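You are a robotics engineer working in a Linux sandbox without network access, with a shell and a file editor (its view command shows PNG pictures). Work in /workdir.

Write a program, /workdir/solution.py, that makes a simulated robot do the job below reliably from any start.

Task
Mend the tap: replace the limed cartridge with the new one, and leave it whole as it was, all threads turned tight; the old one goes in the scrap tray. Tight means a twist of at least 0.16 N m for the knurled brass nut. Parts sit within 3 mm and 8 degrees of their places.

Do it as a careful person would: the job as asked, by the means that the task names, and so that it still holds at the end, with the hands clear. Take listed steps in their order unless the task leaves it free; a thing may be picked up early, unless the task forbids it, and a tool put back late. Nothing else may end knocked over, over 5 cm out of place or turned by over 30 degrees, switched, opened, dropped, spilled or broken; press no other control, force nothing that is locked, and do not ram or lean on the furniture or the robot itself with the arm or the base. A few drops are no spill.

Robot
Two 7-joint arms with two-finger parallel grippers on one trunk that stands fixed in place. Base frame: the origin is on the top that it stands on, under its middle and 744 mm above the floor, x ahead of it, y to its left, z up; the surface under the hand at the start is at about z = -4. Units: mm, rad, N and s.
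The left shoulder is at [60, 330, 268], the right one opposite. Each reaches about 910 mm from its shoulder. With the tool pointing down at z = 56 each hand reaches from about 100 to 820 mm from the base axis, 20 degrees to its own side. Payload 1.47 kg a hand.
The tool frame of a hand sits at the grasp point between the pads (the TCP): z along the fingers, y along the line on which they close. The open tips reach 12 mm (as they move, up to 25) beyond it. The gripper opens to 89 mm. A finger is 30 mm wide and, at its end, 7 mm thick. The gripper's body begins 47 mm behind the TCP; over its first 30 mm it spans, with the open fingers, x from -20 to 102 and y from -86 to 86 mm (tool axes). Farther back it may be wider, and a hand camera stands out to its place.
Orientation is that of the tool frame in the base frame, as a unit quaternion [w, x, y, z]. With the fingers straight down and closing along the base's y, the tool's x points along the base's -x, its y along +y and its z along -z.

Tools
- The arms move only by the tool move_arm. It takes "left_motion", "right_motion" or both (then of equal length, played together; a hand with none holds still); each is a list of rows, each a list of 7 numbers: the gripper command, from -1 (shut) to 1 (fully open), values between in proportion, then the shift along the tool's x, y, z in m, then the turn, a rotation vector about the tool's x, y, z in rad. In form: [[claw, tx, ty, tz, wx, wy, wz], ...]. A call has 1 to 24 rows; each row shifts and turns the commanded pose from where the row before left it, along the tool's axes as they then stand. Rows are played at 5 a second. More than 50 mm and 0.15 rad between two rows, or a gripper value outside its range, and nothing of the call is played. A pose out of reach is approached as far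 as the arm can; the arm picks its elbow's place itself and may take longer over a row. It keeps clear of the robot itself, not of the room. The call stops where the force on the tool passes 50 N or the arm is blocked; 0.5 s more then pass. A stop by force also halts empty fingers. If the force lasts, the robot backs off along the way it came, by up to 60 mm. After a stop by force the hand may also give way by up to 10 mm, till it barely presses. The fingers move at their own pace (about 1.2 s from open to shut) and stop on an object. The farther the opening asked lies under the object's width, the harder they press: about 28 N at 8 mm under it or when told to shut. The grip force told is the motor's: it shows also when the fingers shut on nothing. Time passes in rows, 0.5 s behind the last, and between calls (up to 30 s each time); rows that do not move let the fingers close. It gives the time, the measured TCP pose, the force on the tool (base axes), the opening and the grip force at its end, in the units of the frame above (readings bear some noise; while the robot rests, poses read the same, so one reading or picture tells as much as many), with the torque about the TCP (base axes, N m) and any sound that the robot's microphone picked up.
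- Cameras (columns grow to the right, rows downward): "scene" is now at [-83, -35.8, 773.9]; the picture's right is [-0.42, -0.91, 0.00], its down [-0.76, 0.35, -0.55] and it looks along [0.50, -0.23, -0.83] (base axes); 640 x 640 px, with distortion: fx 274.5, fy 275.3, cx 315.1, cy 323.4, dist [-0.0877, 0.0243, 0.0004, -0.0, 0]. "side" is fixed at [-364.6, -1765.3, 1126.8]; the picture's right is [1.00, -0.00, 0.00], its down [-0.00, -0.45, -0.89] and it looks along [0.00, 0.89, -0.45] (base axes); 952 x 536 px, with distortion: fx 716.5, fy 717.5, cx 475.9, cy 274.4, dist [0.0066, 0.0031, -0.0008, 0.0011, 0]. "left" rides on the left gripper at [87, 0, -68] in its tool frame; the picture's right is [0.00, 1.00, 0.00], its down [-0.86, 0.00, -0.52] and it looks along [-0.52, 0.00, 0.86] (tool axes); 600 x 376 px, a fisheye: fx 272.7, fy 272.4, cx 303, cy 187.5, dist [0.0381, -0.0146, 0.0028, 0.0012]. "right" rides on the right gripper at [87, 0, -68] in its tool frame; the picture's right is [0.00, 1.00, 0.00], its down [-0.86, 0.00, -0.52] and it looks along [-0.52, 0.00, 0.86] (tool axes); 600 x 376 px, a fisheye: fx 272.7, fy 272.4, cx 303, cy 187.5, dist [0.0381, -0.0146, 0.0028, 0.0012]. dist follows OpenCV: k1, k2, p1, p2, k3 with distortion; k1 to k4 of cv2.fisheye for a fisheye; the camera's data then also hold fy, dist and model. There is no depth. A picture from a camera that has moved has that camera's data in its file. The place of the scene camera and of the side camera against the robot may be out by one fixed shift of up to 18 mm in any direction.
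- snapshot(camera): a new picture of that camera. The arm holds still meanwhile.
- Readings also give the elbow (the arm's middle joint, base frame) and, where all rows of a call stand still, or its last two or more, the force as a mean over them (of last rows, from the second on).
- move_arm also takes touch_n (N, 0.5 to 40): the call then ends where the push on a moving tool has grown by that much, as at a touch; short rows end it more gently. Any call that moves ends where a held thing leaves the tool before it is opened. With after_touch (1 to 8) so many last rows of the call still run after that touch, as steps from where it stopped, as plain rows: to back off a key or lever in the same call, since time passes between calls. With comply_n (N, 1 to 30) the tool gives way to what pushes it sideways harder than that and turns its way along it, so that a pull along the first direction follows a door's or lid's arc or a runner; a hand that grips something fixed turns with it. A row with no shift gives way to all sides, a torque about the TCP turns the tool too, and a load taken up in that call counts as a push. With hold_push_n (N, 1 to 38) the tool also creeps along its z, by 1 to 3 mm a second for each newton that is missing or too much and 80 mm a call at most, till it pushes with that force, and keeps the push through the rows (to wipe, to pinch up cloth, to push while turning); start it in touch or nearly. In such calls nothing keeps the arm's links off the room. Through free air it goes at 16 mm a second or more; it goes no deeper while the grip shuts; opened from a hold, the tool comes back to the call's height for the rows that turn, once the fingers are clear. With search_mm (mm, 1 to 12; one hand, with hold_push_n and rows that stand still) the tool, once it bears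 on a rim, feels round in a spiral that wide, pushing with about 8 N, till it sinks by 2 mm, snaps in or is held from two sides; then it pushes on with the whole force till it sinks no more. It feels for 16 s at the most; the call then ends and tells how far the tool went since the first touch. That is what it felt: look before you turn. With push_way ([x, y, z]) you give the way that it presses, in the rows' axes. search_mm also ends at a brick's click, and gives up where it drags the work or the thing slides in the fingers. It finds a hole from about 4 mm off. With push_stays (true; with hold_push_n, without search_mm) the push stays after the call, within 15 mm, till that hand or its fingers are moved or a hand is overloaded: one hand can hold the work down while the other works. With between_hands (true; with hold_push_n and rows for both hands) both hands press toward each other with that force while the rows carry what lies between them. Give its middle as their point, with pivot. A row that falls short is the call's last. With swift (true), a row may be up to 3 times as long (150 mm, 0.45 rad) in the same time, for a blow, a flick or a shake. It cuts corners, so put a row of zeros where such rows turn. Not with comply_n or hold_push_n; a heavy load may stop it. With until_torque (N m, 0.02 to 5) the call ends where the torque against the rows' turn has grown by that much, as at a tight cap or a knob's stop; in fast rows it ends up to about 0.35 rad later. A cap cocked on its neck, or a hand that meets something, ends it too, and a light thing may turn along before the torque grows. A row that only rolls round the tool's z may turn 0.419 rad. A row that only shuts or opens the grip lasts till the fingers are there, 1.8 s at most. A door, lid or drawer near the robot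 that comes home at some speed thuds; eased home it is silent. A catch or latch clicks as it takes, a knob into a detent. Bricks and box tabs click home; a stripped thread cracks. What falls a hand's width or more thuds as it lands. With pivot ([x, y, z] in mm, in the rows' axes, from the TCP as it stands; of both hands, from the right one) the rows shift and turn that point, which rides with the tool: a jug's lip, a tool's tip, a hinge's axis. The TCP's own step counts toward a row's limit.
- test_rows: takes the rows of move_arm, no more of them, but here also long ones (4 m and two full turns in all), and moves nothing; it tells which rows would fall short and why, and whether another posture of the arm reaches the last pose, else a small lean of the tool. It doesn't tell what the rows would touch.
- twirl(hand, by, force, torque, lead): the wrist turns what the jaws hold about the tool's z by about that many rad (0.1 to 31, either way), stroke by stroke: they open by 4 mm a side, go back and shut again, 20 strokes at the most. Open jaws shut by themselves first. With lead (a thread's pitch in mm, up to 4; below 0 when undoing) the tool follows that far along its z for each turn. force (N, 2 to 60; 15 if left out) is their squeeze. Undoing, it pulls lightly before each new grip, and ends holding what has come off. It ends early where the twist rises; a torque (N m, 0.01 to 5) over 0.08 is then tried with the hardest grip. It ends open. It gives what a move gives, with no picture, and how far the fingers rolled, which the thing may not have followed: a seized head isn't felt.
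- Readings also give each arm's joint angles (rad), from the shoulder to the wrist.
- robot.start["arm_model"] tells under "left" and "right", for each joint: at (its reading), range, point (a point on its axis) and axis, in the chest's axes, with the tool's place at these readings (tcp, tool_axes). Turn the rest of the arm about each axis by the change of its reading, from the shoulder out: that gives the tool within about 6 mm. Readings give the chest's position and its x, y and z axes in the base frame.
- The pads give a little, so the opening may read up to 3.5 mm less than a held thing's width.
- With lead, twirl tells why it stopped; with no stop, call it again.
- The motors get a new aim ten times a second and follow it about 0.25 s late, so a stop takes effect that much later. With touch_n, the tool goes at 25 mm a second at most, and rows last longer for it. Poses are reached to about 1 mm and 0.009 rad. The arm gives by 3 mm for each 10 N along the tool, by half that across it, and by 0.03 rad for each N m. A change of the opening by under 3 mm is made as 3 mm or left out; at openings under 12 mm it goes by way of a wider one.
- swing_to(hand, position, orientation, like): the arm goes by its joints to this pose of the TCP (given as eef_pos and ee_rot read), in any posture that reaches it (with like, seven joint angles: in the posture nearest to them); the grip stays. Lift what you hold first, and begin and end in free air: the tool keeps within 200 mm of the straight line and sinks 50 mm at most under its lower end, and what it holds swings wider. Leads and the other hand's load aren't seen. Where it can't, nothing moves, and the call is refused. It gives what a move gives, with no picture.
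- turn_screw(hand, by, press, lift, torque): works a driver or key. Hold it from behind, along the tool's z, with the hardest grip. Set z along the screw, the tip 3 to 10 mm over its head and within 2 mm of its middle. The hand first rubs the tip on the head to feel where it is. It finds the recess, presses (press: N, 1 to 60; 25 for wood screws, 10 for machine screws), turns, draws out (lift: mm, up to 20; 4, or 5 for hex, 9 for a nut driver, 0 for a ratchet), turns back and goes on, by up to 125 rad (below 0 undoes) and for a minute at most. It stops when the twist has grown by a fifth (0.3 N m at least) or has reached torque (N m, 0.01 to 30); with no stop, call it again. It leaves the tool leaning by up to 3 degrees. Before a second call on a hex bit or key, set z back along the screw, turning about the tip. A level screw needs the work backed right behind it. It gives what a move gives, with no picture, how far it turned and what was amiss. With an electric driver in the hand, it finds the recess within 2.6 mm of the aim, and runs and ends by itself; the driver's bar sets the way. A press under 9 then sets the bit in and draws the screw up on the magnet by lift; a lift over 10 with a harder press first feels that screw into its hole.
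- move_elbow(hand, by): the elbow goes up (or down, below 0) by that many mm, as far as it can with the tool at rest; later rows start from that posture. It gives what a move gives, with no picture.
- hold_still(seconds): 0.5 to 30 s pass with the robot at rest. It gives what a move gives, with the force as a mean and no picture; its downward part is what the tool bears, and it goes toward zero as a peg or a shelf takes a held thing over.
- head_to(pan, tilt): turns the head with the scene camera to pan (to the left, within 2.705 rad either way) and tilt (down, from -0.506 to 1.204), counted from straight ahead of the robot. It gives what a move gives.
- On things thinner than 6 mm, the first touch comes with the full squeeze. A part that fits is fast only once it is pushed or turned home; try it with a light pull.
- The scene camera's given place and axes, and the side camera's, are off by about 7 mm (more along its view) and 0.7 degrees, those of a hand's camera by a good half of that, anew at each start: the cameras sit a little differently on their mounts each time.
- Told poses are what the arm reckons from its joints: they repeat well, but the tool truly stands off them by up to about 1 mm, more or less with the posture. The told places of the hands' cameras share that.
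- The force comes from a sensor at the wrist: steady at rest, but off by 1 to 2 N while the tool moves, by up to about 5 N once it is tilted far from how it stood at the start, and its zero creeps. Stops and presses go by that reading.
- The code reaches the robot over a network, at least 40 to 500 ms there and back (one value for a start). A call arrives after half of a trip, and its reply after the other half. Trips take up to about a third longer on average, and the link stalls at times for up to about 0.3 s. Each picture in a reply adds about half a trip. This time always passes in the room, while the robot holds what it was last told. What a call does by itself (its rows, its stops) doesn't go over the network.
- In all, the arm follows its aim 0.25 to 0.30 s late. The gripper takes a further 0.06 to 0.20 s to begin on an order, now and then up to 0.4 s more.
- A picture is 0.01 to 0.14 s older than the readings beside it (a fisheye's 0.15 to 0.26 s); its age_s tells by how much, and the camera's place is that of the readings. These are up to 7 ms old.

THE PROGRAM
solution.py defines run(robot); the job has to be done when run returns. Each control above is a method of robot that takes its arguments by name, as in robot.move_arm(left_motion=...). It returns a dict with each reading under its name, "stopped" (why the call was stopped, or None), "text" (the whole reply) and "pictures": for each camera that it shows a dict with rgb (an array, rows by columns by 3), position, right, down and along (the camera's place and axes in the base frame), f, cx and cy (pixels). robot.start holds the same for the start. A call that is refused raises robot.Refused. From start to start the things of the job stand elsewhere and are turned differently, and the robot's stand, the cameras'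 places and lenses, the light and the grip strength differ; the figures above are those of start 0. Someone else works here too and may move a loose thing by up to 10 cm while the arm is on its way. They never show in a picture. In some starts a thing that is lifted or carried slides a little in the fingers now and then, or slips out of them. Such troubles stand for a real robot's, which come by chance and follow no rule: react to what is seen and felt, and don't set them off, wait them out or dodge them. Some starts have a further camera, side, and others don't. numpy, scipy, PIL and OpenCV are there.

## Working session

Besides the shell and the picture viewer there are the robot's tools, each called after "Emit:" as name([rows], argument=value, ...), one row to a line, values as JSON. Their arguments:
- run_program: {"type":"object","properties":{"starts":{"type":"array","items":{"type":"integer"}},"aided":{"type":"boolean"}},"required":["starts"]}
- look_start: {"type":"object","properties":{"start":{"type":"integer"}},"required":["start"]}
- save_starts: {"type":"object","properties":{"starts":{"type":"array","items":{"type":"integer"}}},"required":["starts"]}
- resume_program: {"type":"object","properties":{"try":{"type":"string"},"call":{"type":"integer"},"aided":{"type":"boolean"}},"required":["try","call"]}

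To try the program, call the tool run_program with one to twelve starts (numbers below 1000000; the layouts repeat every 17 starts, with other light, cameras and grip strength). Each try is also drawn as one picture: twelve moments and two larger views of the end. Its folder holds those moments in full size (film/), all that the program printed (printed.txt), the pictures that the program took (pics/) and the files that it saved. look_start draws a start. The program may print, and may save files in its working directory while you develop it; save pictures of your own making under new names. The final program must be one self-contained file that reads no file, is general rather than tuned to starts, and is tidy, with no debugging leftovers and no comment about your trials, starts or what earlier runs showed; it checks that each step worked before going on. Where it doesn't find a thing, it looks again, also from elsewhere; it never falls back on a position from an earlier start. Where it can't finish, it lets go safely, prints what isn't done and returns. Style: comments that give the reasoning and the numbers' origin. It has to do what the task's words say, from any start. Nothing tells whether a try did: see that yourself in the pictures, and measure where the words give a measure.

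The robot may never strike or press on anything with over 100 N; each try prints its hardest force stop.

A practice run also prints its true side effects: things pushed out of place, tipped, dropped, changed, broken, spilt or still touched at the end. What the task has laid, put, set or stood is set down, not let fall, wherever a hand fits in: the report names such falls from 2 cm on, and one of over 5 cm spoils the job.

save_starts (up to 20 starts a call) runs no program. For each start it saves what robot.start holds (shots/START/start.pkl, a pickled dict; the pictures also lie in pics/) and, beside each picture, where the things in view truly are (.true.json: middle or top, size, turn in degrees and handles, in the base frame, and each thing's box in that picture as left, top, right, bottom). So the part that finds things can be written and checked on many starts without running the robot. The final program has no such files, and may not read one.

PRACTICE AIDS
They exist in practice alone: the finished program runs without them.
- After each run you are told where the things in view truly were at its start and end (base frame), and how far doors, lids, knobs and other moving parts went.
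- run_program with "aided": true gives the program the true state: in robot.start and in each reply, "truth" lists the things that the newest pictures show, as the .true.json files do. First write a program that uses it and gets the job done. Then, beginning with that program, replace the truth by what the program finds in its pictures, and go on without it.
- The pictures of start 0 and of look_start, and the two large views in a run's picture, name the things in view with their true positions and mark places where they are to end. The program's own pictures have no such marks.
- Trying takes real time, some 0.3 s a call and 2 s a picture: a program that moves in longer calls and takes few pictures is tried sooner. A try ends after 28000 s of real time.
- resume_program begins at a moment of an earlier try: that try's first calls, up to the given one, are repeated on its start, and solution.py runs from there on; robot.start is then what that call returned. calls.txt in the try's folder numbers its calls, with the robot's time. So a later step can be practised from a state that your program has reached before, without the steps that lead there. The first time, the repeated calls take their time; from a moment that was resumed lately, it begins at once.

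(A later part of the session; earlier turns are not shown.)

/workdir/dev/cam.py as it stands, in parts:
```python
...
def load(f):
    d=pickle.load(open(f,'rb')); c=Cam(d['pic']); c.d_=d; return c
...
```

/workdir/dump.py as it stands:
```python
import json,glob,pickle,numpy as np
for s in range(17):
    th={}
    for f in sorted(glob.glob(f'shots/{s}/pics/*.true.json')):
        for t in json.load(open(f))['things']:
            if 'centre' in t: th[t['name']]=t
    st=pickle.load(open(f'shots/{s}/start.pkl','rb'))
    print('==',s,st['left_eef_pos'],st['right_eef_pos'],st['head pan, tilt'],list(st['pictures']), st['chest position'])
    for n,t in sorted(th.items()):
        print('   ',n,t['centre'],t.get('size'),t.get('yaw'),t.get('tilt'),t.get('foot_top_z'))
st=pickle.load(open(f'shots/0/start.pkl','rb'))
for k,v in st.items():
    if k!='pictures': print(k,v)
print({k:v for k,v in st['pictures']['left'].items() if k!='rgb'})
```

```bash
cd /workdir && ls && ls dev runs && cat dev/m0.py && cat dev/e10.py && cat dev/cam.py
```

```text
dev
dump.py
pics
runs
shots
solution.py
start0
dev:
base.py
cam.py
e1.py
e10.py
e2.py
e3.py
e4.py
e5.py
e6.py
e7.py
e8.py
e9.py
m0.py
mont.py

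runs:
002_start0
003_start0
004_start0
005_start0
006_start0
007_start0
008_start0
009_start0
010_start0
011_start0
011_start1
011_start12
011_start3
011_start5
011_start7
011_start8
011_start9
import numpy as np, cv2, pickle
from scipy.spatial.transform import Rotation
UP=np.array([0,0,1.])
def turn(v): return Rotation.from_rotvec(v).as_matrix()
def rotvec(R): return Rotation.from_matrix(R).as_rotvec()
def wrap(a): return (a+np.pi)%(2*np.pi)-np.pi
def heading(v): return np.arctan2(v[1],v[0])
def level(a): return np.array([np.cos(a),np.sin(a),0.])
def down(yaw,pitch=0.): return turn(UP*yaw)@turn([0,-pitch,0])@np.diag([-1.,1,-1])
def yaw_of(R): return wrap(heading(R[:,1])-np.pi/2)
def ext(w): return 12+np.sqrt(55**2-(35.465-(88.7-w)/2)**2)-42.04
class Hand:
    def __init__(s,robot,side):
        s.robot=robot; s.side=side; s.last=robot.start; s.claw=1.0
        s.sign=1 if side=='left' else -1; s.shoulder=np.array([60,330.*s.sign,268])
        s.aim=s.pos; s.aimR=s.R
    def g(s,k): return s.last[s.side+'_'+k]
    pos=property(lambda s:np.array(s.g('eef_pos'),float))
    R=property(lambda s:Rotation.from_quat(np.roll(s.g('ee_rot'),-1)).as_matrix())
    F=property(lambda s:np.array(s.g('wrist_force'),float))
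    def say(s,t=''):
        print(t,'t',s.last['time'],'p',s.g('eef_pos'),'err',(s.pos-s.aim).round(1),(rotvec(s.R@s.aimR.T)*1000).round(0),'F',s.g('wrist_force'),'M',s.g('moment'),'w',s.g('grip_width'),'j',np.round(s.g('joint angles'),1),[l[:120] for l in s.last['text'].split('\n') if not l.startswith(('left','right','chest','head','time'))])
    def play(s,rows,**k):
        for i in range(0,len(rows),24):
            s.last=s.robot.move_arm(**{s.side+'_motion':[[float(v) for v in r] for r in rows[i:i+24]]},**k)
            if s.last['stopped']: return False
        return True
    def twist(s,p,R): return wrap(yaw_of(R)-heading(p-s.shoulder)-np.pi)
    def rows(s,p,R,step):
        j=s.sign*s.g('joint angles')[6]
        now=j+wrap(s.twist(s.aim,s.aimR)-j)
        swing=s.twist(p,R)-now+heading(p-s.shoulder)-heading(s.aim-s.shoulder)
        lean=rotvec(s.aimR.T@turn(-swing*UP)@R)
        n=int(max(1,np.ceil(np.linalg.norm(p-s.aim)/step),np.ceil((abs(swing)+np.linalg.norm(lean))/0.145)))
        Rs=[turn(UP*swing*t)@s.aimR@turn(lean*t) for t in np.linspace(0,1,n+1)]
        return [[s.claw,*(a.T@(p-s.aim)/n/1000),*rotvec(a.T@b)] for a,b in zip(Rs,Rs[1:])]
    def go(s,p,R=None,step=40,**k):
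        p=np.array(p,float); R=s.aimR if R is None else R
        ok=s.play(s.rows(p,R,step),**k)
        if ok: s.aim,s.aimR=p,R
        else:
            d=p-s.aim; d/=np.linalg.norm(d)+1e-9; s.aim=s.aim+d*((s.pos-s.aim)@d)
        return ok
    def trim(s):
        p=s.aim; s.aim=s.pos; s.go(p)
    def grip(s,w):
        s.claw=float(np.clip(w/88.7*2-1,-1,1)); return s.play([[s.claw,0,0,0,0,0,0]])
    def roll(s,ang,dz=0,step=0.4,**k):
        n=int(np.ceil(abs(ang)/step)); ok=s.play([[s.claw,0,0,-dz/n/1000,0,0,-ang/n]]*n,**k)
        if ok: s.aim=s.aim+UP*dz; s.aimR=turn(UP*ang)@s.aimR
        else: s.aim=s.pos; s.aimR=down(yaw_of(s.R))
        return ok
    def snap(s,name,cam=None):
        o=s.robot.snapshot(camera=cam or s.side); pic=o['pictures'][cam or s.side]
        pickle.dump({'pic':pic,'truth':o.get('truth'),'p':s.pos,'R':s.R,'w':s.g('grip_width'),'aim':s.aim,'aimR':s.aimR,'text':o['text']},open(name+'.pkl','wb'))
        cv2.imwrite(name+'.png',pic['rgb'][:,:,::-1]); return o
def T(o,name):
    for t in o['truth']:
        if name in t['name'] and 'centre' in t: return t
def tr(o,*only):
    for t in o.get('truth',[]):
        if 'centre' in t and any(w in t['name'] for w in only): print('     TRUE',t['name'],t['centre'],t.get('yaw'),t.get('tilt'),t.get('foot_top_z'))
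def run(robot):
    L=Hand(robot,'left'); R=Hand(robot,'right')
    c=T(robot.start,'cover'); ax=np.array(c['centre'])-UP*92; a=np.radians(c['yaw']+90)
    for h,o in ((L,R),(R,L)):
        o.go(o.aim*[1,1,0]+UP*380); p=np.array([330,o.sign*560,380.]); o.go(p,down(heading(p-o.shoulder)+np.pi+np.clip(o.sign*o.g('joint angles')[6],-1.5,1.5))); o.say('park')
        h.go(h.aim*[1,1,0]+UP*380)
        hd=heading(ax-h.shoulder)+np.pi; sg=np.sign(h.sign*h.g('joint angles')[6])
        h.go(ax+UP*350,down(hd+sg*1.6))
        for i,(rho,z,pt) in enumerate([(1.6,300,0),(1.6,180,0),(0.5,230,0.0),(-0.6,230,-0.25),(-1.5,180,0)]):
            h.go(ax+UP*z,down(hd+sg*rho,pt)); h.say(h.side); h.snap(f'{h.side}{i}')
import numpy as np, cv2, pickle
class Cam:
    def __init__(s,pic):
        s.rgb=pic['rgb']; s.p=np.array(pic['position'],float)
        s.R=np.array([pic['right'],pic['down'],pic['along']],float)
        s.K=np.array([[pic['f'],0,pic['cx']],[0,pic.get('fy',pic['f']),pic['cy']],[0,0,1.]])
        s.d=np.array(pic['dist'],float); s.fish=pic['model']=='fisheye'
    def proj(s,P):
        X=((np.asarray(P,float).reshape(-1,3)-s.p)@s.R.T).reshape(-1,1,3); z=np.zeros(3)
        return (cv2.fisheye.projectPoints if s.fish else cv2.projectPoints)(X,z,z,s.K,s.d)[0].reshape(-1,2)
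    def ray(s,uv):
        uv=np.asarray(uv,float).reshape(-1,1,2)
        n=(cv2.fisheye.undistortPoints if s.fish else cv2.undistortPoints)(uv,s.K,s.d).reshape(-1,2)
        r=np.c_[n,np.ones(len(n))]@s.R; return r/np.linalg.norm(r,axis=1,keepdims=True)
    def hit(s,uv,z):
        r=s.ray(uv); return s.p+r*((z-s.p[2])/r[:,2])[:,None]
    def plane(s,o,u,v,us,vs):
        U,V=np.meshgrid(us,vs); P=np.array(o)+U[...,None]*u+V[...,None]*v
        m=s.proj(P).reshape(*U.shape,2).astype(np.float32)
        return cv2.remap(s.rgb,m[...,0],m[...,1],cv2.INTER_CUBIC)
def load(f):
    d=pickle.load(open(f,'rb')); c=Cam(d['pic']); c.d_=d; return c
def grid(im,us,vs,step,lab):
    im=np.ascontiguousarray(im[:,:,::-1]); im=(255*(im/255.)**0.7).astype(np.uint8); o=im.copy()
    for k in np.arange(-1000,1000,step):
        if min(us)<=k<=max(us):
            i=int(np.argmin(abs(us-k))); cv2.line(o,(i,0),(i,9999),(255,255,255) if k%lab==0 else (130,130,130))
        if min(vs)<=k<=max(vs):
            i=int(np.argmin(abs(vs-k))); cv2.line(o,(0,i),(9999,i),(255,255,255) if k%lab==0 else (130,130,130))
    im=cv2.addWeighted(im,0.75,o,0.25,0)
    for k in np.arange(-1000,1000,lab):
        if min(us)<=k<=max(us): cv2.putText(im,str(k),(int(np.argmin(abs(us-k))),12),0,0.4,(0,255,255))
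        if min(vs)<=k<=max(vs): cv2.putText(im,str(k),(0,int(np.argmin(abs(vs-k)))),0,0.4,(0,255,255))
    return im
def elev(c,ax,z0,z1,w=45,res=0.2):
    d=np.array(ax)-c.p; d[2]=0; d/=np.linalg.norm(d); u=np.array([d[1],-d[0],0])
    us=np.arange(-w,w,res); vs=np.arange(z1,z0,-res)
    return grid(c.plane(ax,u,np.array([0,0,1.]),us,vs),us,vs,5,10)
```

View /workdir/start0/pics/000_scene.png

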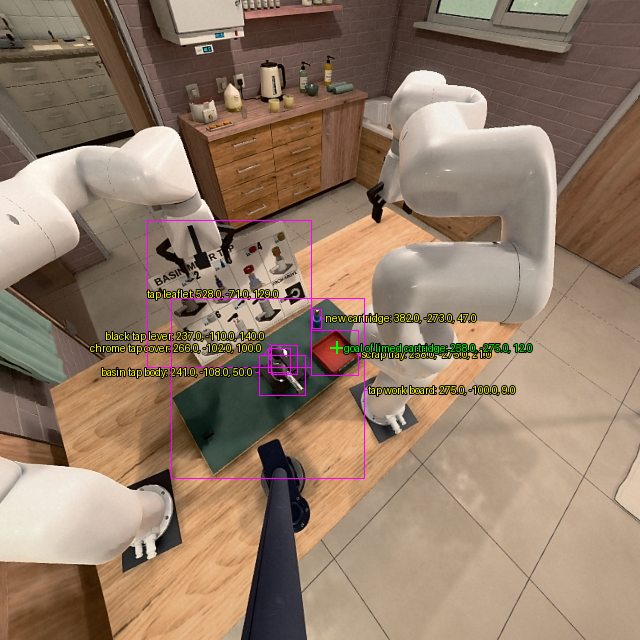

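```bash
cd /workdir && cat dev/mont.py && python3 dev/mont.py /tmp/a.png 3 1 runs/011_start0/left{0,1,2,3,4}.png runs/011_start0/right{0,1,2,3}.png && python3 dump.py | head -80
```

```text
import sys,cv2,numpy as np
# usage: mont.py out cols scale [crop=x0,y0,x1,y1] files...
out,cols,sc=sys.argv[1],int(sys.argv[2]),float(sys.argv[3]); fs=sys.argv[4:]; crop=None; rot=True; gam=1
while '=' in fs[0]:
    k,v=fs[0].split('='); fs=fs[1:]
    if k=='crop': crop=list(map(int,v.split(',')))
    if k=='rot': rot=int(v)
    if k=='gam': gam=float(v)
ims=[]
for f in fs:
    i=cv2.imread(f)
    if crop: i=i[crop[1]:crop[3],crop[0]:crop[2]]
    if rot: i=i[::-1,::-1]
    if gam!=1: i=(255*(i/255.)**gam).astype(np.uint8)
    i=cv2.resize(i,None,fx=sc,fy=sc,interpolation=cv2.INTER_CUBIC if sc>1 else cv2.INTER_AREA)
    if ims and i.shape!=ims[0].shape: i=cv2.resize(i,ims[0].shape[1::-1])
    cv2.putText(i,'/'.join(f.replace('runs/','').replace('pics/','').split('/')[-2:])[:-4],(4,14),0,0.45,(0,255,255),1); ims.append(i)
while len(ims)%cols: ims.append(ims[0]*0)
cv2.imwrite(out,np.vstack([np.hstack(ims[r:r+cols]) for r in range(0,len(ims),cols)]))
== 0 [462.7, -12.8, 322.3] [396.3, -488.1, 367.8] [-0.436, 0.988] ['scene', 'right', 'left', 'side'] [-0.0, 0.0, 268.1]
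    basin tap body [241.0, -108.0, 50.0] [100.0, 150.0, 84.0] -76.0 0 [8.0, 92.0]
    black tap lever [237.0, -110.0, 140.0] [32.0, 91.0, 25.0] -76.0 0 [128.0, 153.0]
    chrome tap cover [266.0, -102.0, 100.0] [56.0, 56.0, 44.0] -76.0 0 [78.0, 122.0]
    new cartridge [382.0, -273.0, 47.0] [30.0, 30.0, 78.0] 80.0 0 [8.0, 87.0]
    red t-shirt [378.0, -714.0, 28.0] None None None None
    scrap tray [258.0, -275.0, 21.0] [110.0, 110.0, 25.0] -76.0 0 [8.0, 33.0]
    tap leaflet [528.0, -71.0, 129.0] [420.0, 193.0, 265.0] -78.0 0 [-4.0, 261.0]
    tap work board [275.0, -100.0, 9.0] [600.0, 260.0, 26.0] -76.0 0 [-4.0, 22.0]
== 1 [316.6, -48.5, 395.7] [391.9, -418.7, 403.9] [-0.372, 1.028] ['scene', 'right', 'left', 'side'] [-0.0, -0.2, 268.0]
    basin tap body [225.0, -158.0, 50.0] [100.0, 150.0, 84.0] -80.0 0 [8.0, 92.0]
    black tap lever [220.0, -159.0, 141.0] [32.0, 91.0, 25.0] -80.0 0 [128.0, 153.0]
    chrome tap cover [249.0, -154.0, 101.0] [56.0, 56.0, 44.0] -80.0 0 [78.0, 123.0]
    new cartridge [391.0, -274.0, 48.0] [30.0, 30.0, 78.0] -57.0 0 [8.0, 87.0]
    scrap tray [283.0, -296.0, 21.0] [110.0, 110.0, 25.0] -89.0 0 [8.0, 33.0]
    tap leaflet [542.0, -179.0, 129.0] [420.0, 193.0, 265.0] -74.0 0 [-4.0, 262.0]
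    tap work board [259.0, -152.0, 9.0] [600.0, 260.0, 26.0] -80.0 0 [-4.0, 22.0]
== 2 [505.3, -11.0, 308.1] [403.6, -497.7, 314.3] [-0.424, 0.829] ['scene', 'right', 'left', 'side'] [-0.1, 0.1, 267.9]
    basin tap body [256.0, -138.0, 48.0] [100.0, 150.0, 84.0] -78.0 0 [6.0, 90.0]
    black tap lever [252.0, -139.0, 138.0] [32.0, 91.0, 25.0] -78.0 0 [126.0, 151.0]
    chrome tap cover [281.0, -133.0, 98.0] [56.0, 56.0, 44.0] -78.0 0 [76.0, 120.0]
    limed cartridge [281.0, -133.0, 105.0] [30.0, 30.0, 78.0] -78.0 0 [66.0, 144.0]
    new cartridge [388.0, -277.0, 45.0] [30.0, 30.0, 78.0] -34.0 0 [6.0, 84.0]
    red t-shirt [366.0, -749.0, 26.0] None None None None
    scrap tray [265.0, -304.0, 18.0] [110.0, 110.0, 25.0] -78.0 0 [6.0, 31.0]
    tap leaflet [525.0, 27.0, 126.0] [420.0, 193.0, 265.0] -78.0 0 [-6.0, 259.0]
    tap work board [290.0, -131.0, 7.0] [600.0, 260.0, 26.0] -78.0 0 [-6.0, 20.0]
== 3 [388.6, 386.0, 334.2] [391.5, 10.1, 397.5] [0.312, 1.044] ['scene', 'right', 'left', 'side'] [-0.0, -0.1, 268.0]
    basin tap body [389.0, 196.0, 50.0] [100.0, 150.0, 84.0] -145.0 0 [8.0, 92.0]
    black tap lever [386.0, 199.0, 140.0] [32.0, 91.0, 25.0] -145.0 0 [127.0, 152.0]
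    chrome tap cover [403.0, 175.0, 100.0] [56.0, 56.0, 44.0] -145.0 0 [78.0, 122.0]
    new cartridge [410.0, 58.0, 47.0] [30.0, 30.0, 78.0] 126.0 0 [8.0, 86.0]
    scrap tray [239.0, 122.0, 20.0] [110.0, 110.0, 25.0] -145.0 0 [8.0, 33.0]
    tap leaflet [603.0, -20.0, 128.0] [420.0, 193.0, 265.0] -142.0 0 [-4.0, 261.0]
    tap work board [409.0, 167.0, 9.0] [600.0, 260.0, 26.0] -145.0 0 [-4.0, 22.0]
== 4 [367.3, 134.4, 411.2] [321.3, -223.7, 380.5] [-0.082, 1.063] ['scene', 'right', 'left', 'side'] [0.0, 0.0, 268.2]
    basin tap body [271.0, -22.0, 50.0] [100.0, 150.0, 84.0] -80.0 0 [8.0, 92.0]
    black tap lever [267.0, -23.0, 140.0] [32.0, 91.0, 25.0] -80.0 0 [128.0, 153.0]
    chrome tap cover [296.0, -18.0, 100.0] [56.0, 56.0, 44.0] -80.0 0 [78.0, 123.0]
    new cartridge [384.0, 1.0, 47.0] [30.0, 30.0, 78.0] -158.0 0 [8.0, 87.0]
    scrap tray [288.0, -159.0, 21.0] [110.0, 110.0, 25.0] 2.0 0 [8.0, 33.0]
    tap leaflet [574.0, 65.0, 129.0] [420.0, 193.0, 265.0] -82.0 0 [-4.0, 261.0]
    tap work board [306.0, -16.0, 9.0] [600.0, 260.0, 26.0] -80.0 0 [-4.0, 22.0]
== 5 [374.5, 115.2, 350.8] [331.4, -208.7, 362.7] [-0.183, 1.004] ['scene', 'right', 'left', 'side'] [0.1, 0.1, 268.0]
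    basin tap body [228.0, -14.0, 52.0] [100.0, 150.0, 84.0] -58.0 0 [10.0, 94.0]
    black tap lever [224.0, -16.0, 142.0] [32.0, 91.0, 25.0] -58.0 0 [129.0, 154.0]
    chrome tap cover [249.0, -1.0, 102.0] [56.0, 56.0, 44.0] -58.0 0 [80.0, 124.0]
    new cartridge [402.0, -18.0, 49.0] [30.0, 30.0, 78.0] -74.0 0 [10.0, 88.0]
    scrap tray [294.0, -167.0, 22.0] [110.0, 110.0, 25.0] -58.0 0 [10.0, 35.0]
    tap leaflet [515.0, 124.0, 130.0] [420.0, 193.0, 265.0] -61.0 0 [-2.0, 263.0]
    tap work board [258.0, 5.0, 11.0] [600.0, 260.0, 26.0] -58.0 0 [-2.0, 24.0]
== 6 [353.7, 409.7, 390.7] [390.3, -30.0, 311.9] [0.255, 1.101] ['scene', 'right', 'left', 'side'] [0.1, 0.1, 267.9]
    basin tap body [354.0, 184.0, 46.0] [100.0, 150.0, 84.0] -149.0 0 [4.0, 88.0]
    black tap lever [352.0, 188.0, 136.0] [32.0, 91.0, 25.0] -149.0 0 [124.0, 149.0]
    chrome tap cover [367.0, 163.0, 96.0] [56.0, 56.0, 44.0] -149.0 0 [74.0, 118.0]
    new cartridge [418.0, 70.0, 43.0] [30.0, 30.0, 78.0] -25.0 0 [4.0, 82.0]
    scrap tray [198.0, 79.0, 16.0] [110.0, 110.0, 25.0] -177.0 0 [4.0, 29.0]
    tap leaflet [538.0, -74.0, 125.0] [420.0, 193.0, 265.0] -144.0 0 [-8.0, 257.0]
    tap work board [372.0, 154.0, 5.0] [600.0, 260.0, 26.0] -149.0 0 [-8.0, 18.0]
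== 7 [348.6, 177.7, 355.9] [459.0, -214.5, 311.6] [0.127, 0.841] ['scene', 'right', 'left', 'side'] [0.1, -0.0, 268.0]
    basin tap body [533.0, -1.0, 49.0] [100.0, 150.0, 84.0] 3.0 0 [7.0, 91.0]
    black tap lever [534.0, -5.0, 139.0] [32.0, 91.0, 25.0] 3.0 0 [127.0, 152.0]
    chrome tap cover [532.0, 24.0, 99.0] [56.0, 56.0, 44.0] 3.0 0 [77.0, 121.0]
    new cartridge [627.0, 165.0, 46.0] [30.0, 30.0, 78.0] 12.0 0 [7.0, 85.0]
    scrap tray [699.0, -18.0, 19.0] [110.0, 110.0, 25.0] 3.0 0 [7.0, 32.0]
    tap leaflet [594.0, 323.0, 128.0] [420.0, 193.0, 265.0] 5.0 0 [-5.0, 260.0]
    tap work board [532.0, 34.0, 8.0] [600.0, 260.0, 26.0] 3.0 0 [-5.0, 21.0]
== 8 [318.7, -32.7, 369.5] [343.5, -459.2, 341.8] [-0.674, 1.005] ['scene', 'right', 'left', 'side'] [0.0, -0.2, 268.0]
    basin tap body [244.0, -191.0, 50.0] [100.0, 150.0, 84.0] -91.0 0 [8.0, 92.0]
    black tap lever [239.0, -191.0, 140.0] [32.0, 91.0, 25.0] -91.0 0 [127.0, 152.0]
    chrome tap cover [268.0, -191.0, 100.0] [56.0, 56.0, 44.0] -91.0 0 [78.0, 122.0]
    new cartridge [390.0, -303.0, 47.0] [30.0, 30.0, 78.0] -137.0 0 [8.0, 86.0]
    scrap tray [216.0, -355.0, 20.0] [110.0, 110.0, 25.0] -91.0 0 [8.0, 33.0]
    tap leaflet [572.0, -84.0, 128.0] [420.0, 193.0, 265.0] -92.0 0 [-4.0, 261.0]
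    tap work board [278.0, -191.0, 9.0] [600.0, 260.0, 26.0] -91.0 0 [-4.0, 22.0]
== 9 [385.9, 379.2, 371.4] [318.8, -31.0, 385.1] [0.148, 1.026] ['scene', 'right', 'left', 'side'] [0.1, 0.1, 268.0]
    basin tap body [411.0, 213.0, 46.0] [100.0, 150.0, 84.0] -147.0 0 [4.0, 88.0]
    black tap lever [409.0, 217.0, 136.0] [32.0, 91.0, 25.0] -147.0 0 [123.0, 148.0]
    chrome tap cover [425.0, 193.0, 96.0] [56.0, 56.0, 44.0] -147.0 0 [74.0, 118.0]
    new cartridge [425.0, 31.0, 43.0] [30.0, 30.0, 78.0] -111.0 0 [4.0, 82.0]
```

View /tmp/a.png

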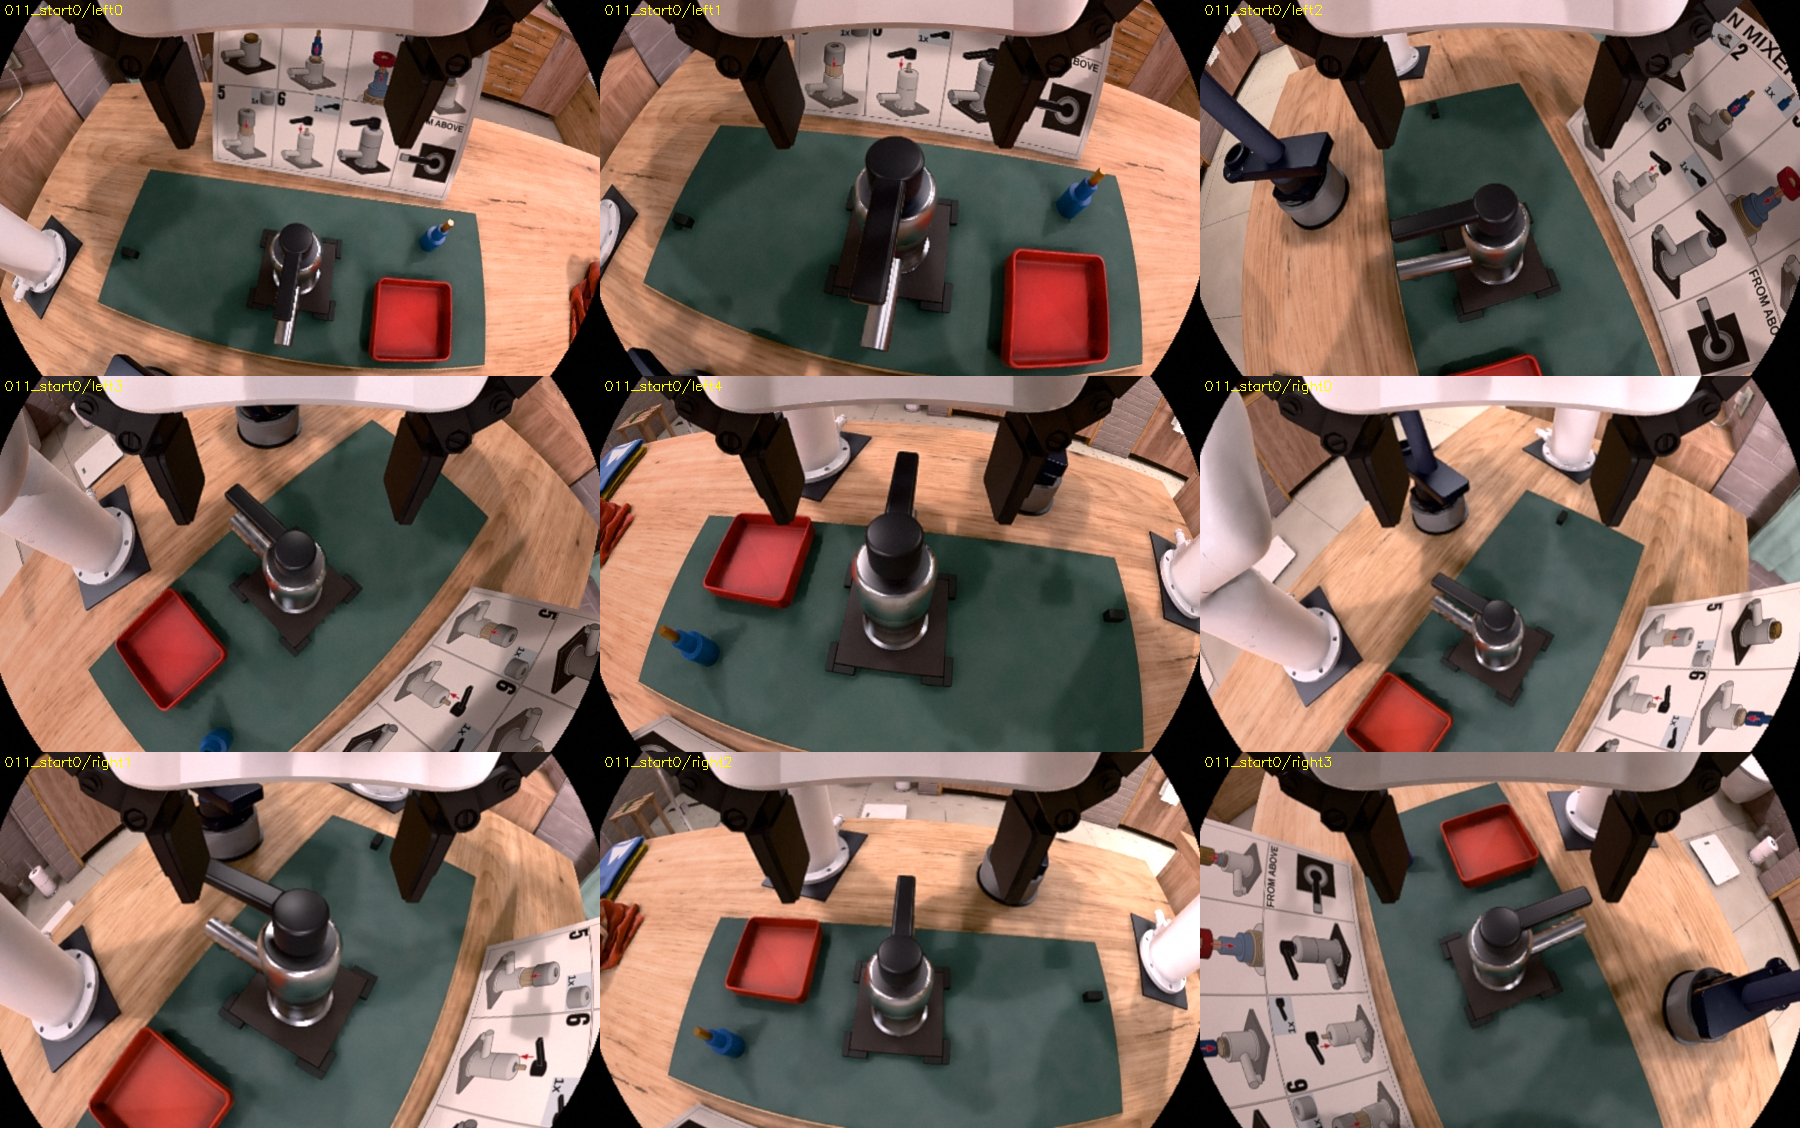

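```bash
cd /workdir && wc -l runs/0*_start0/printed.txt && cat dev/e7.py | head -60 && cut -c1-260 runs/008_start0/printed.txt | head -70
```

```text
   18 runs/002_start0/printed.txt
   39 runs/003_start0/printed.txt
   45 runs/004_start0/printed.txt
   98 runs/005_start0/printed.txt
   26 runs/006_start0/printed.txt
   41 runs/007_start0/printed.txt
   24 runs/008_start0/printed.txt
   34 runs/009_start0/printed.txt
   26 runs/010_start0/printed.txt
   12 runs/011_start0/printed.txt
  363 total
def run(robot):
    L=H(robot,'left'); Rt=H(robot,'right'); L.claw=-1
    L.go(L.p+z*65,step=10); 
    roll_j7(L,-1.75); L.go(ax+z*180,R); L.say(); L.snap('s0')
    P=ax+u*100+f*90
    L.go(P+z*180,R); L.go(P+z*40,R); 
    L.go(P+z*20,R,step=2,touch_n=3); L.say('touch'); 
    L.grip(58); L.go(P+z*180,R)
    L.go(ax+z*180,R); L.grip(42); L.go(ax+z*(96+ext(29)),R); L.snap('s1'); L.grip(0); L.say('ring'); 
    L.go(ax+z*180,R,step=10); L.say(); tr(L.snap('s2'),'ring','limed'); Rt.snap('r0')
    P=ax+u*120+f*-10
    L.go(P+z*180,R); L.go(P+z*38,R); 
    L.go(P+z*20,R,step=2,touch_n=3); L.say('touch'); 
    L.grip(42); L.go(P+z*70,R); tr(L.snap('s3'),'ring'); L.go(P+z*180,R)
    L.go(ax+z*180,R); L.grip(32); L.go(ax+z*(96+ext(19)),R); L.snap('s4'); L.grip(0); L.say('cart')
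    for i in range(5):
        L.rows([[L.claw,0,0,-0.001,0,0,0]]*2); L.say('pull')
    L.go(ax+z*180,R,step=10); L.say(); tr(L.snap('s5'),'limed','body'); Rt.snap('r1')
    P=np.array([258,-275,8.3])
    Rt.go([300,-330,300]); Rt.go([350,-560,350],down(np.radians(60))); Rt.say()
    L.go(P+z*180,R); L.go(P+z*75,R); L.go(P+z*50,R,step=2,touch_n=3); L.say('touch'); L.grip(36); L.go(P+z*130,R); tr(L.snap('s6'),'limed')
    P=np.array([382,-273,8.3])
    L.go(P+z*130,R); L.snap('s7'); L.go(P+z*(36+ext(19)),R); L.grip(0); L.say('new'); L.go(P+z*180,R); tr(L.snap('s8'),'new')
    L.go(ax+z*180,R); L.go(ax+z*155,R); L.say(); tr(L.snap('s9'),'new')
 t 125.4 p [266.0, -102.1, 187.8] yaw 14.1 F [-0.1, -0.2, -0.8] M [0.03, -0.02, 0.0] w 46.8 j7 -1.752 []
touch t 130.5 p [328.1, 16.0, 37.3] yaw 13.8 F [-0.3, 0.0, 0.4] M [0.04, 0.0, 0.01] w 46.8 j7 -1.995 ["stopped in row 8 (left hand): the force on the tool changed by as much as was asked; the commanded pose now lies on the row's line, as far along as the tool 
ring t 138.3 p [265.9, -101.9, 129.0] yaw 14.4 F [-0.1, -0.1, 0.4] M [0.01, -0.02, 0.01] w 28.1 j7 -1.709 []
 t 140.1 p [265.5, -102.5, 188.9] yaw 13.9 F [-0.1, -0.1, 0.0] M [0.01, -0.01, 0.0] w 28.1 j7 -1.749 []
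     TRUE red pressure ring [266.0, -102.0, 167.0] [29.0, 29.0, 11.0] -60.0 1 [162.0, 173.0]
     TRUE limed cartridge [266.0, -102.0, 107.0] [30.0, 30.0, 78.0] -76.0 0 [68.0, 147.0]
touch t 145.5 p [227.2, 10.7, 34.9] yaw 14.0 F [-0.1, 0.0, 0.2] M [0.01, -0.03, 0.0] w 28.1 j7 -1.787 ["stopped in row 8 (left hand): the force on the tool changed by as much as was asked; the commanded pose now lies on the row's line, as far along as the tool
     TRUE red pressure ring [227.0, 11.0, 14.0] [29.0, 29.0, 11.0] -60.0 0 [8.0, 19.0]
cart t 154.3 p [265.6, -102.3, 129.4] yaw 14.1 F [0.2, -0.6, 0.4] M [0.01, -0.01, 0.01] w 18.0 j7 -1.705 []
pull t 155.3 p [265.6, -102.3, 129.4] yaw 14.1 F [1.0, -2.4, -4.2] M [-0.04, -0.04, -0.01] w 18.0 j7 -1.705 []
pull t 156.3 p [265.5, -102.0, 129.5] yaw 14.1 F [1.6, -3.4, -8.7] M [-0.13, -0.1, 0.01] w 18.0 j7 -1.705 []
pull t 157.3 p [265.3, -101.3, 130.0] yaw 14.1 F [1.7, -3.4, -9.7] M [-0.18, -0.1, -0.01] w 18.0 j7 -1.707 []
pull t 158.4 p [264.8, -101.7, 131.7] yaw 14.1 F [-0.3, -0.6, -13.0] M [-0.05, 0.02, 0.01] w 18.0 j7 -1.709 []
pull t 159.4 p [265.0, -101.9, 135.3] yaw 14.1 F [-0.4, -0.8, -13.3] M [-0.01, 0.02, 0.01] w 18.0 j7 -1.71 []
 t 161.2 p [266.3, -102.6, 192.0] yaw 14.1 F [-0.1, -0.2, -0.6] M [0.03, -0.03, 0.01] w 18.0 j7 -1.742 []
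     TRUE limed cartridge [267.0, -103.0, 170.0] [30.0, 30.0, 78.0] -76.0 0 [130.0, 209.0]
     TRUE basin tap body [242.0, -108.0, 50.0] [100.0, 150.0, 84.0] -76.0 0 [8.0, 92.0]
 t 165.3 p [350.8, -560.1, 349.7] yaw 59.8 F [-0.1, -0.1, 0.2] M [0.0, -0.02, 0.01] w 88.7 j7 1.426 []
touch t 185.3 p [260.9, -197.5, 190.4] yaw 14.1 F [0.0, 0.1, -0.3] M [-0.01, -0.01, 0.0] w 18.0 j7 -1.576 []
     TRUE limed cartridge [262.0, -197.0, 47.0] [30.0, 30.0, 78.0] -75.0 0 [8.0, 87.0]
new t 191.4 p [381.5, -273.3, 68.3] yaw 14.1 F [-0.3, -0.2, 0.0] M [0.03, -0.01, 0.01] w 18.0 j7 -1.681 []
     TRUE new cartridge [383.0, -274.0, 168.0] [30.0, 30.0, 78.0] 80.0 1 [129.0, 208.0]
 t 195.9 p [265.2, -102.5, 163.5] yaw 14.1 F [-0.1, 0.0, -0.5] M [0.0, -0.01, 0.0] w 18.0 j7 -1.723 []
     TRUE new cartridge [266.0, -102.0, 142.0] [30.0, 30.0, 78.0] 80.0 1 [103.0, 182.0]
```

```bash
cd /workdir && python3 - <<'E'
import pickle,numpy as np
for s in range(17):
    d=pickle.load(open(f'shots/{s}/start.pkl','rb'))
    out=[]
    for side,sg in (('left',1),('right',-1)):
        p=np.array(d[side+'_eef_pos']); hd=np.arctan2(p[1]-330*sg,p[0]-60)
        rho=(0-hd-np.pi+np.pi)%(2*np.pi)-np.pi
        m=d['arm_model'][side]
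        out.append(f"{side} rho {rho:.2f} j {np.round(d[side+'_joint angles'],2)}")
    print(s,*out)
print(d['arm_model']['right'])
print([k for k in d])
E
```

```text
0 left rho -2.44 j [ 0.5   0.18  0.23  1.56 -0.04  1.41 -2.41] right rho -2.70 j [-1.09 -0.41  0.5   1.99  0.2   1.52  2.51]
1 left rho -2.17 j [ 0.78 -0.05  0.18  1.61  0.01  1.57 -2.17] right rho -2.88 j [-0.95 -0.49  0.48  1.93  0.22  1.65  2.64]
2 left rho -2.49 j [ 0.42  0.3   0.29  1.44 -0.09  1.41 -2.43] right rho -2.69 j [-1.06 -0.39  0.51  2.12  0.19  1.36  2.52]
3 left rho 2.97 j [-0.99 -0.63  0.59  2.19  0.33  1.5   2.62] right rho 2.34 j [ 0.71  0.02  0.09  1.53 -0.    1.59 -2.34]
4 left rho -2.57 j [ 0.91 -0.36 -0.26  1.86 -0.09  1.63 -2.48] right rho 2.76 j [ 1.04 -0.72 -0.4   2.15 -0.26  1.67 -2.43]
5 left rho -2.54 j [ 0.88 -0.34 -0.23  2.02 -0.08  1.45 -2.47] right rho 2.72 j [ 1.05 -0.68 -0.41  2.18 -0.25  1.6  -2.42]
6 left rho 2.88 j [-0.82 -0.61  0.36  2.08  0.2   1.65  2.64] right rho 2.40 j [ 0.66 -0.11  0.07  1.92  0.01  1.33 -2.41]
7 left rho -2.66 j [ 0.9  -0.54 -0.3   2.15 -0.15  1.52 -2.49] right rho 2.86 j [ 1.62 -0.56 -1.05  2.   -0.49  1.46 -2.43]
8 left rho -2.19 j [ 0.87 -0.1   0.07  1.75  0.01  1.5  -2.2 ] right rho -2.71 j [-0.97 -0.62  0.38  2.22  0.22  1.51  2.47]
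9 left rho 2.99 j [-0.81 -0.57  0.46  2.09  0.24  1.58  2.73] right rho 2.28 j [ 0.72 -0.26  0.12  1.86  0.03  1.54 -2.31]
10 left rho -2.37 j [ 0.61 -0.01  0.17  1.53  0.    1.62 -2.37] right rho -3.02 j [-0.92 -0.62  0.58  2.19  0.33  1.49  2.69]
11 left rho -2.47 j [ 0.66 -0.21  0.    1.87  0.    1.49 -2.47] right rho 2.82 j [ 1.15 -0.82 -0.43  2.1  -0.32  1.8  -2.37]
12 left rho -2.27 j [ 0.7   0.1   0.18  1.7  -0.02  1.34 -2.26] right rho -2.70 j [-1.03 -0.53  0.42  2.05  0.21  1.58  2.47]
13 left rho -2.20 j [ 0.89 -0.1   0.04  1.63  0.    1.61 -2.21] right rho -2.80 j [-1.37 -0.29  0.86  1.76  0.22  1.57  2.61]
14 left rho 2.75 j [-0.87 -0.26  0.4   1.83  0.1   1.55  2.66] right rho 2.44 j [ 0.52  0.18  0.21  1.48 -0.04  1.48 -2.41]
15 left rho 2.75 j [-0.87 -0.56  0.32  2.02  0.17  1.66  2.56] right rho 2.36 j [ 0.7  -0.02  0.07  1.6   0.    1.56 -2.37]
16 left rho -2.16 j [ 0.8  -0.04  0.17  1.59  0.    1.58 -2.16] right rho -2.58 j [-1.04 -0.42  0.38  2.1   0.16  1.44  2.43]
{'at': [-1.04179, -0.42115, 0.38205, 2.10207, 0.15516, 1.43466, 2.4302], 'range': [[-3.05433, 3.05433], [-2.02458, 2.05949], [-3.05433, 3.05433], [-0.05236, 3.15905], [-3.05433, 3.05433], [-1.65806, 3.10669], [-3.05433, 3.05433]], 'point': [[60.0, -330.0, 0.0], [60.0, -330.0, 0.0], [-0.4, -226.6, 267.4], [38.9, -255.1, 287.3], [311.5, -474.4, 316.9], [311.5, -474.4, 316.9], [369.2, -524.0, 219.9]], 'axis': [[0.0, 0.0, 1.0], [0.8633, 0.5046, 0.0], [-0.2063, 0.3529, 0.9126], [0.6294, 0.762, -0.1524], [0.7504, -0.6469, -0.1354], [0.653, 0.7573, 0.0008], [0.0008, 0.0003, -1.0]], 'slides': [False, False, False, False, False, False, False], 'tcp': [369.3, -524.0, 70.1], 'tool_axes': [[-1.0, 0.0002, -0.0008], [0.0002, 1.0, 0.0003], [0.0008, 0.0003, -1.0]]}
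['stopped', 'text', 'time', 'left_eef_pos', 'left_ee_rot', 'left_wrist_force', 'left_moment', 'left_grip_width', 'left_grip_force', 'left_joint angles', 'left_elbow', 'right_eef_pos', 'right_ee_rot', 'right_wrist_force', 'right_moment', 'right_grip_width', 'right_grip_force', 'right_joint angles', 'right_elbow', 'chest position', 'chest axes', 'head pan, tilt', 'pictures', 'arm_model']
```

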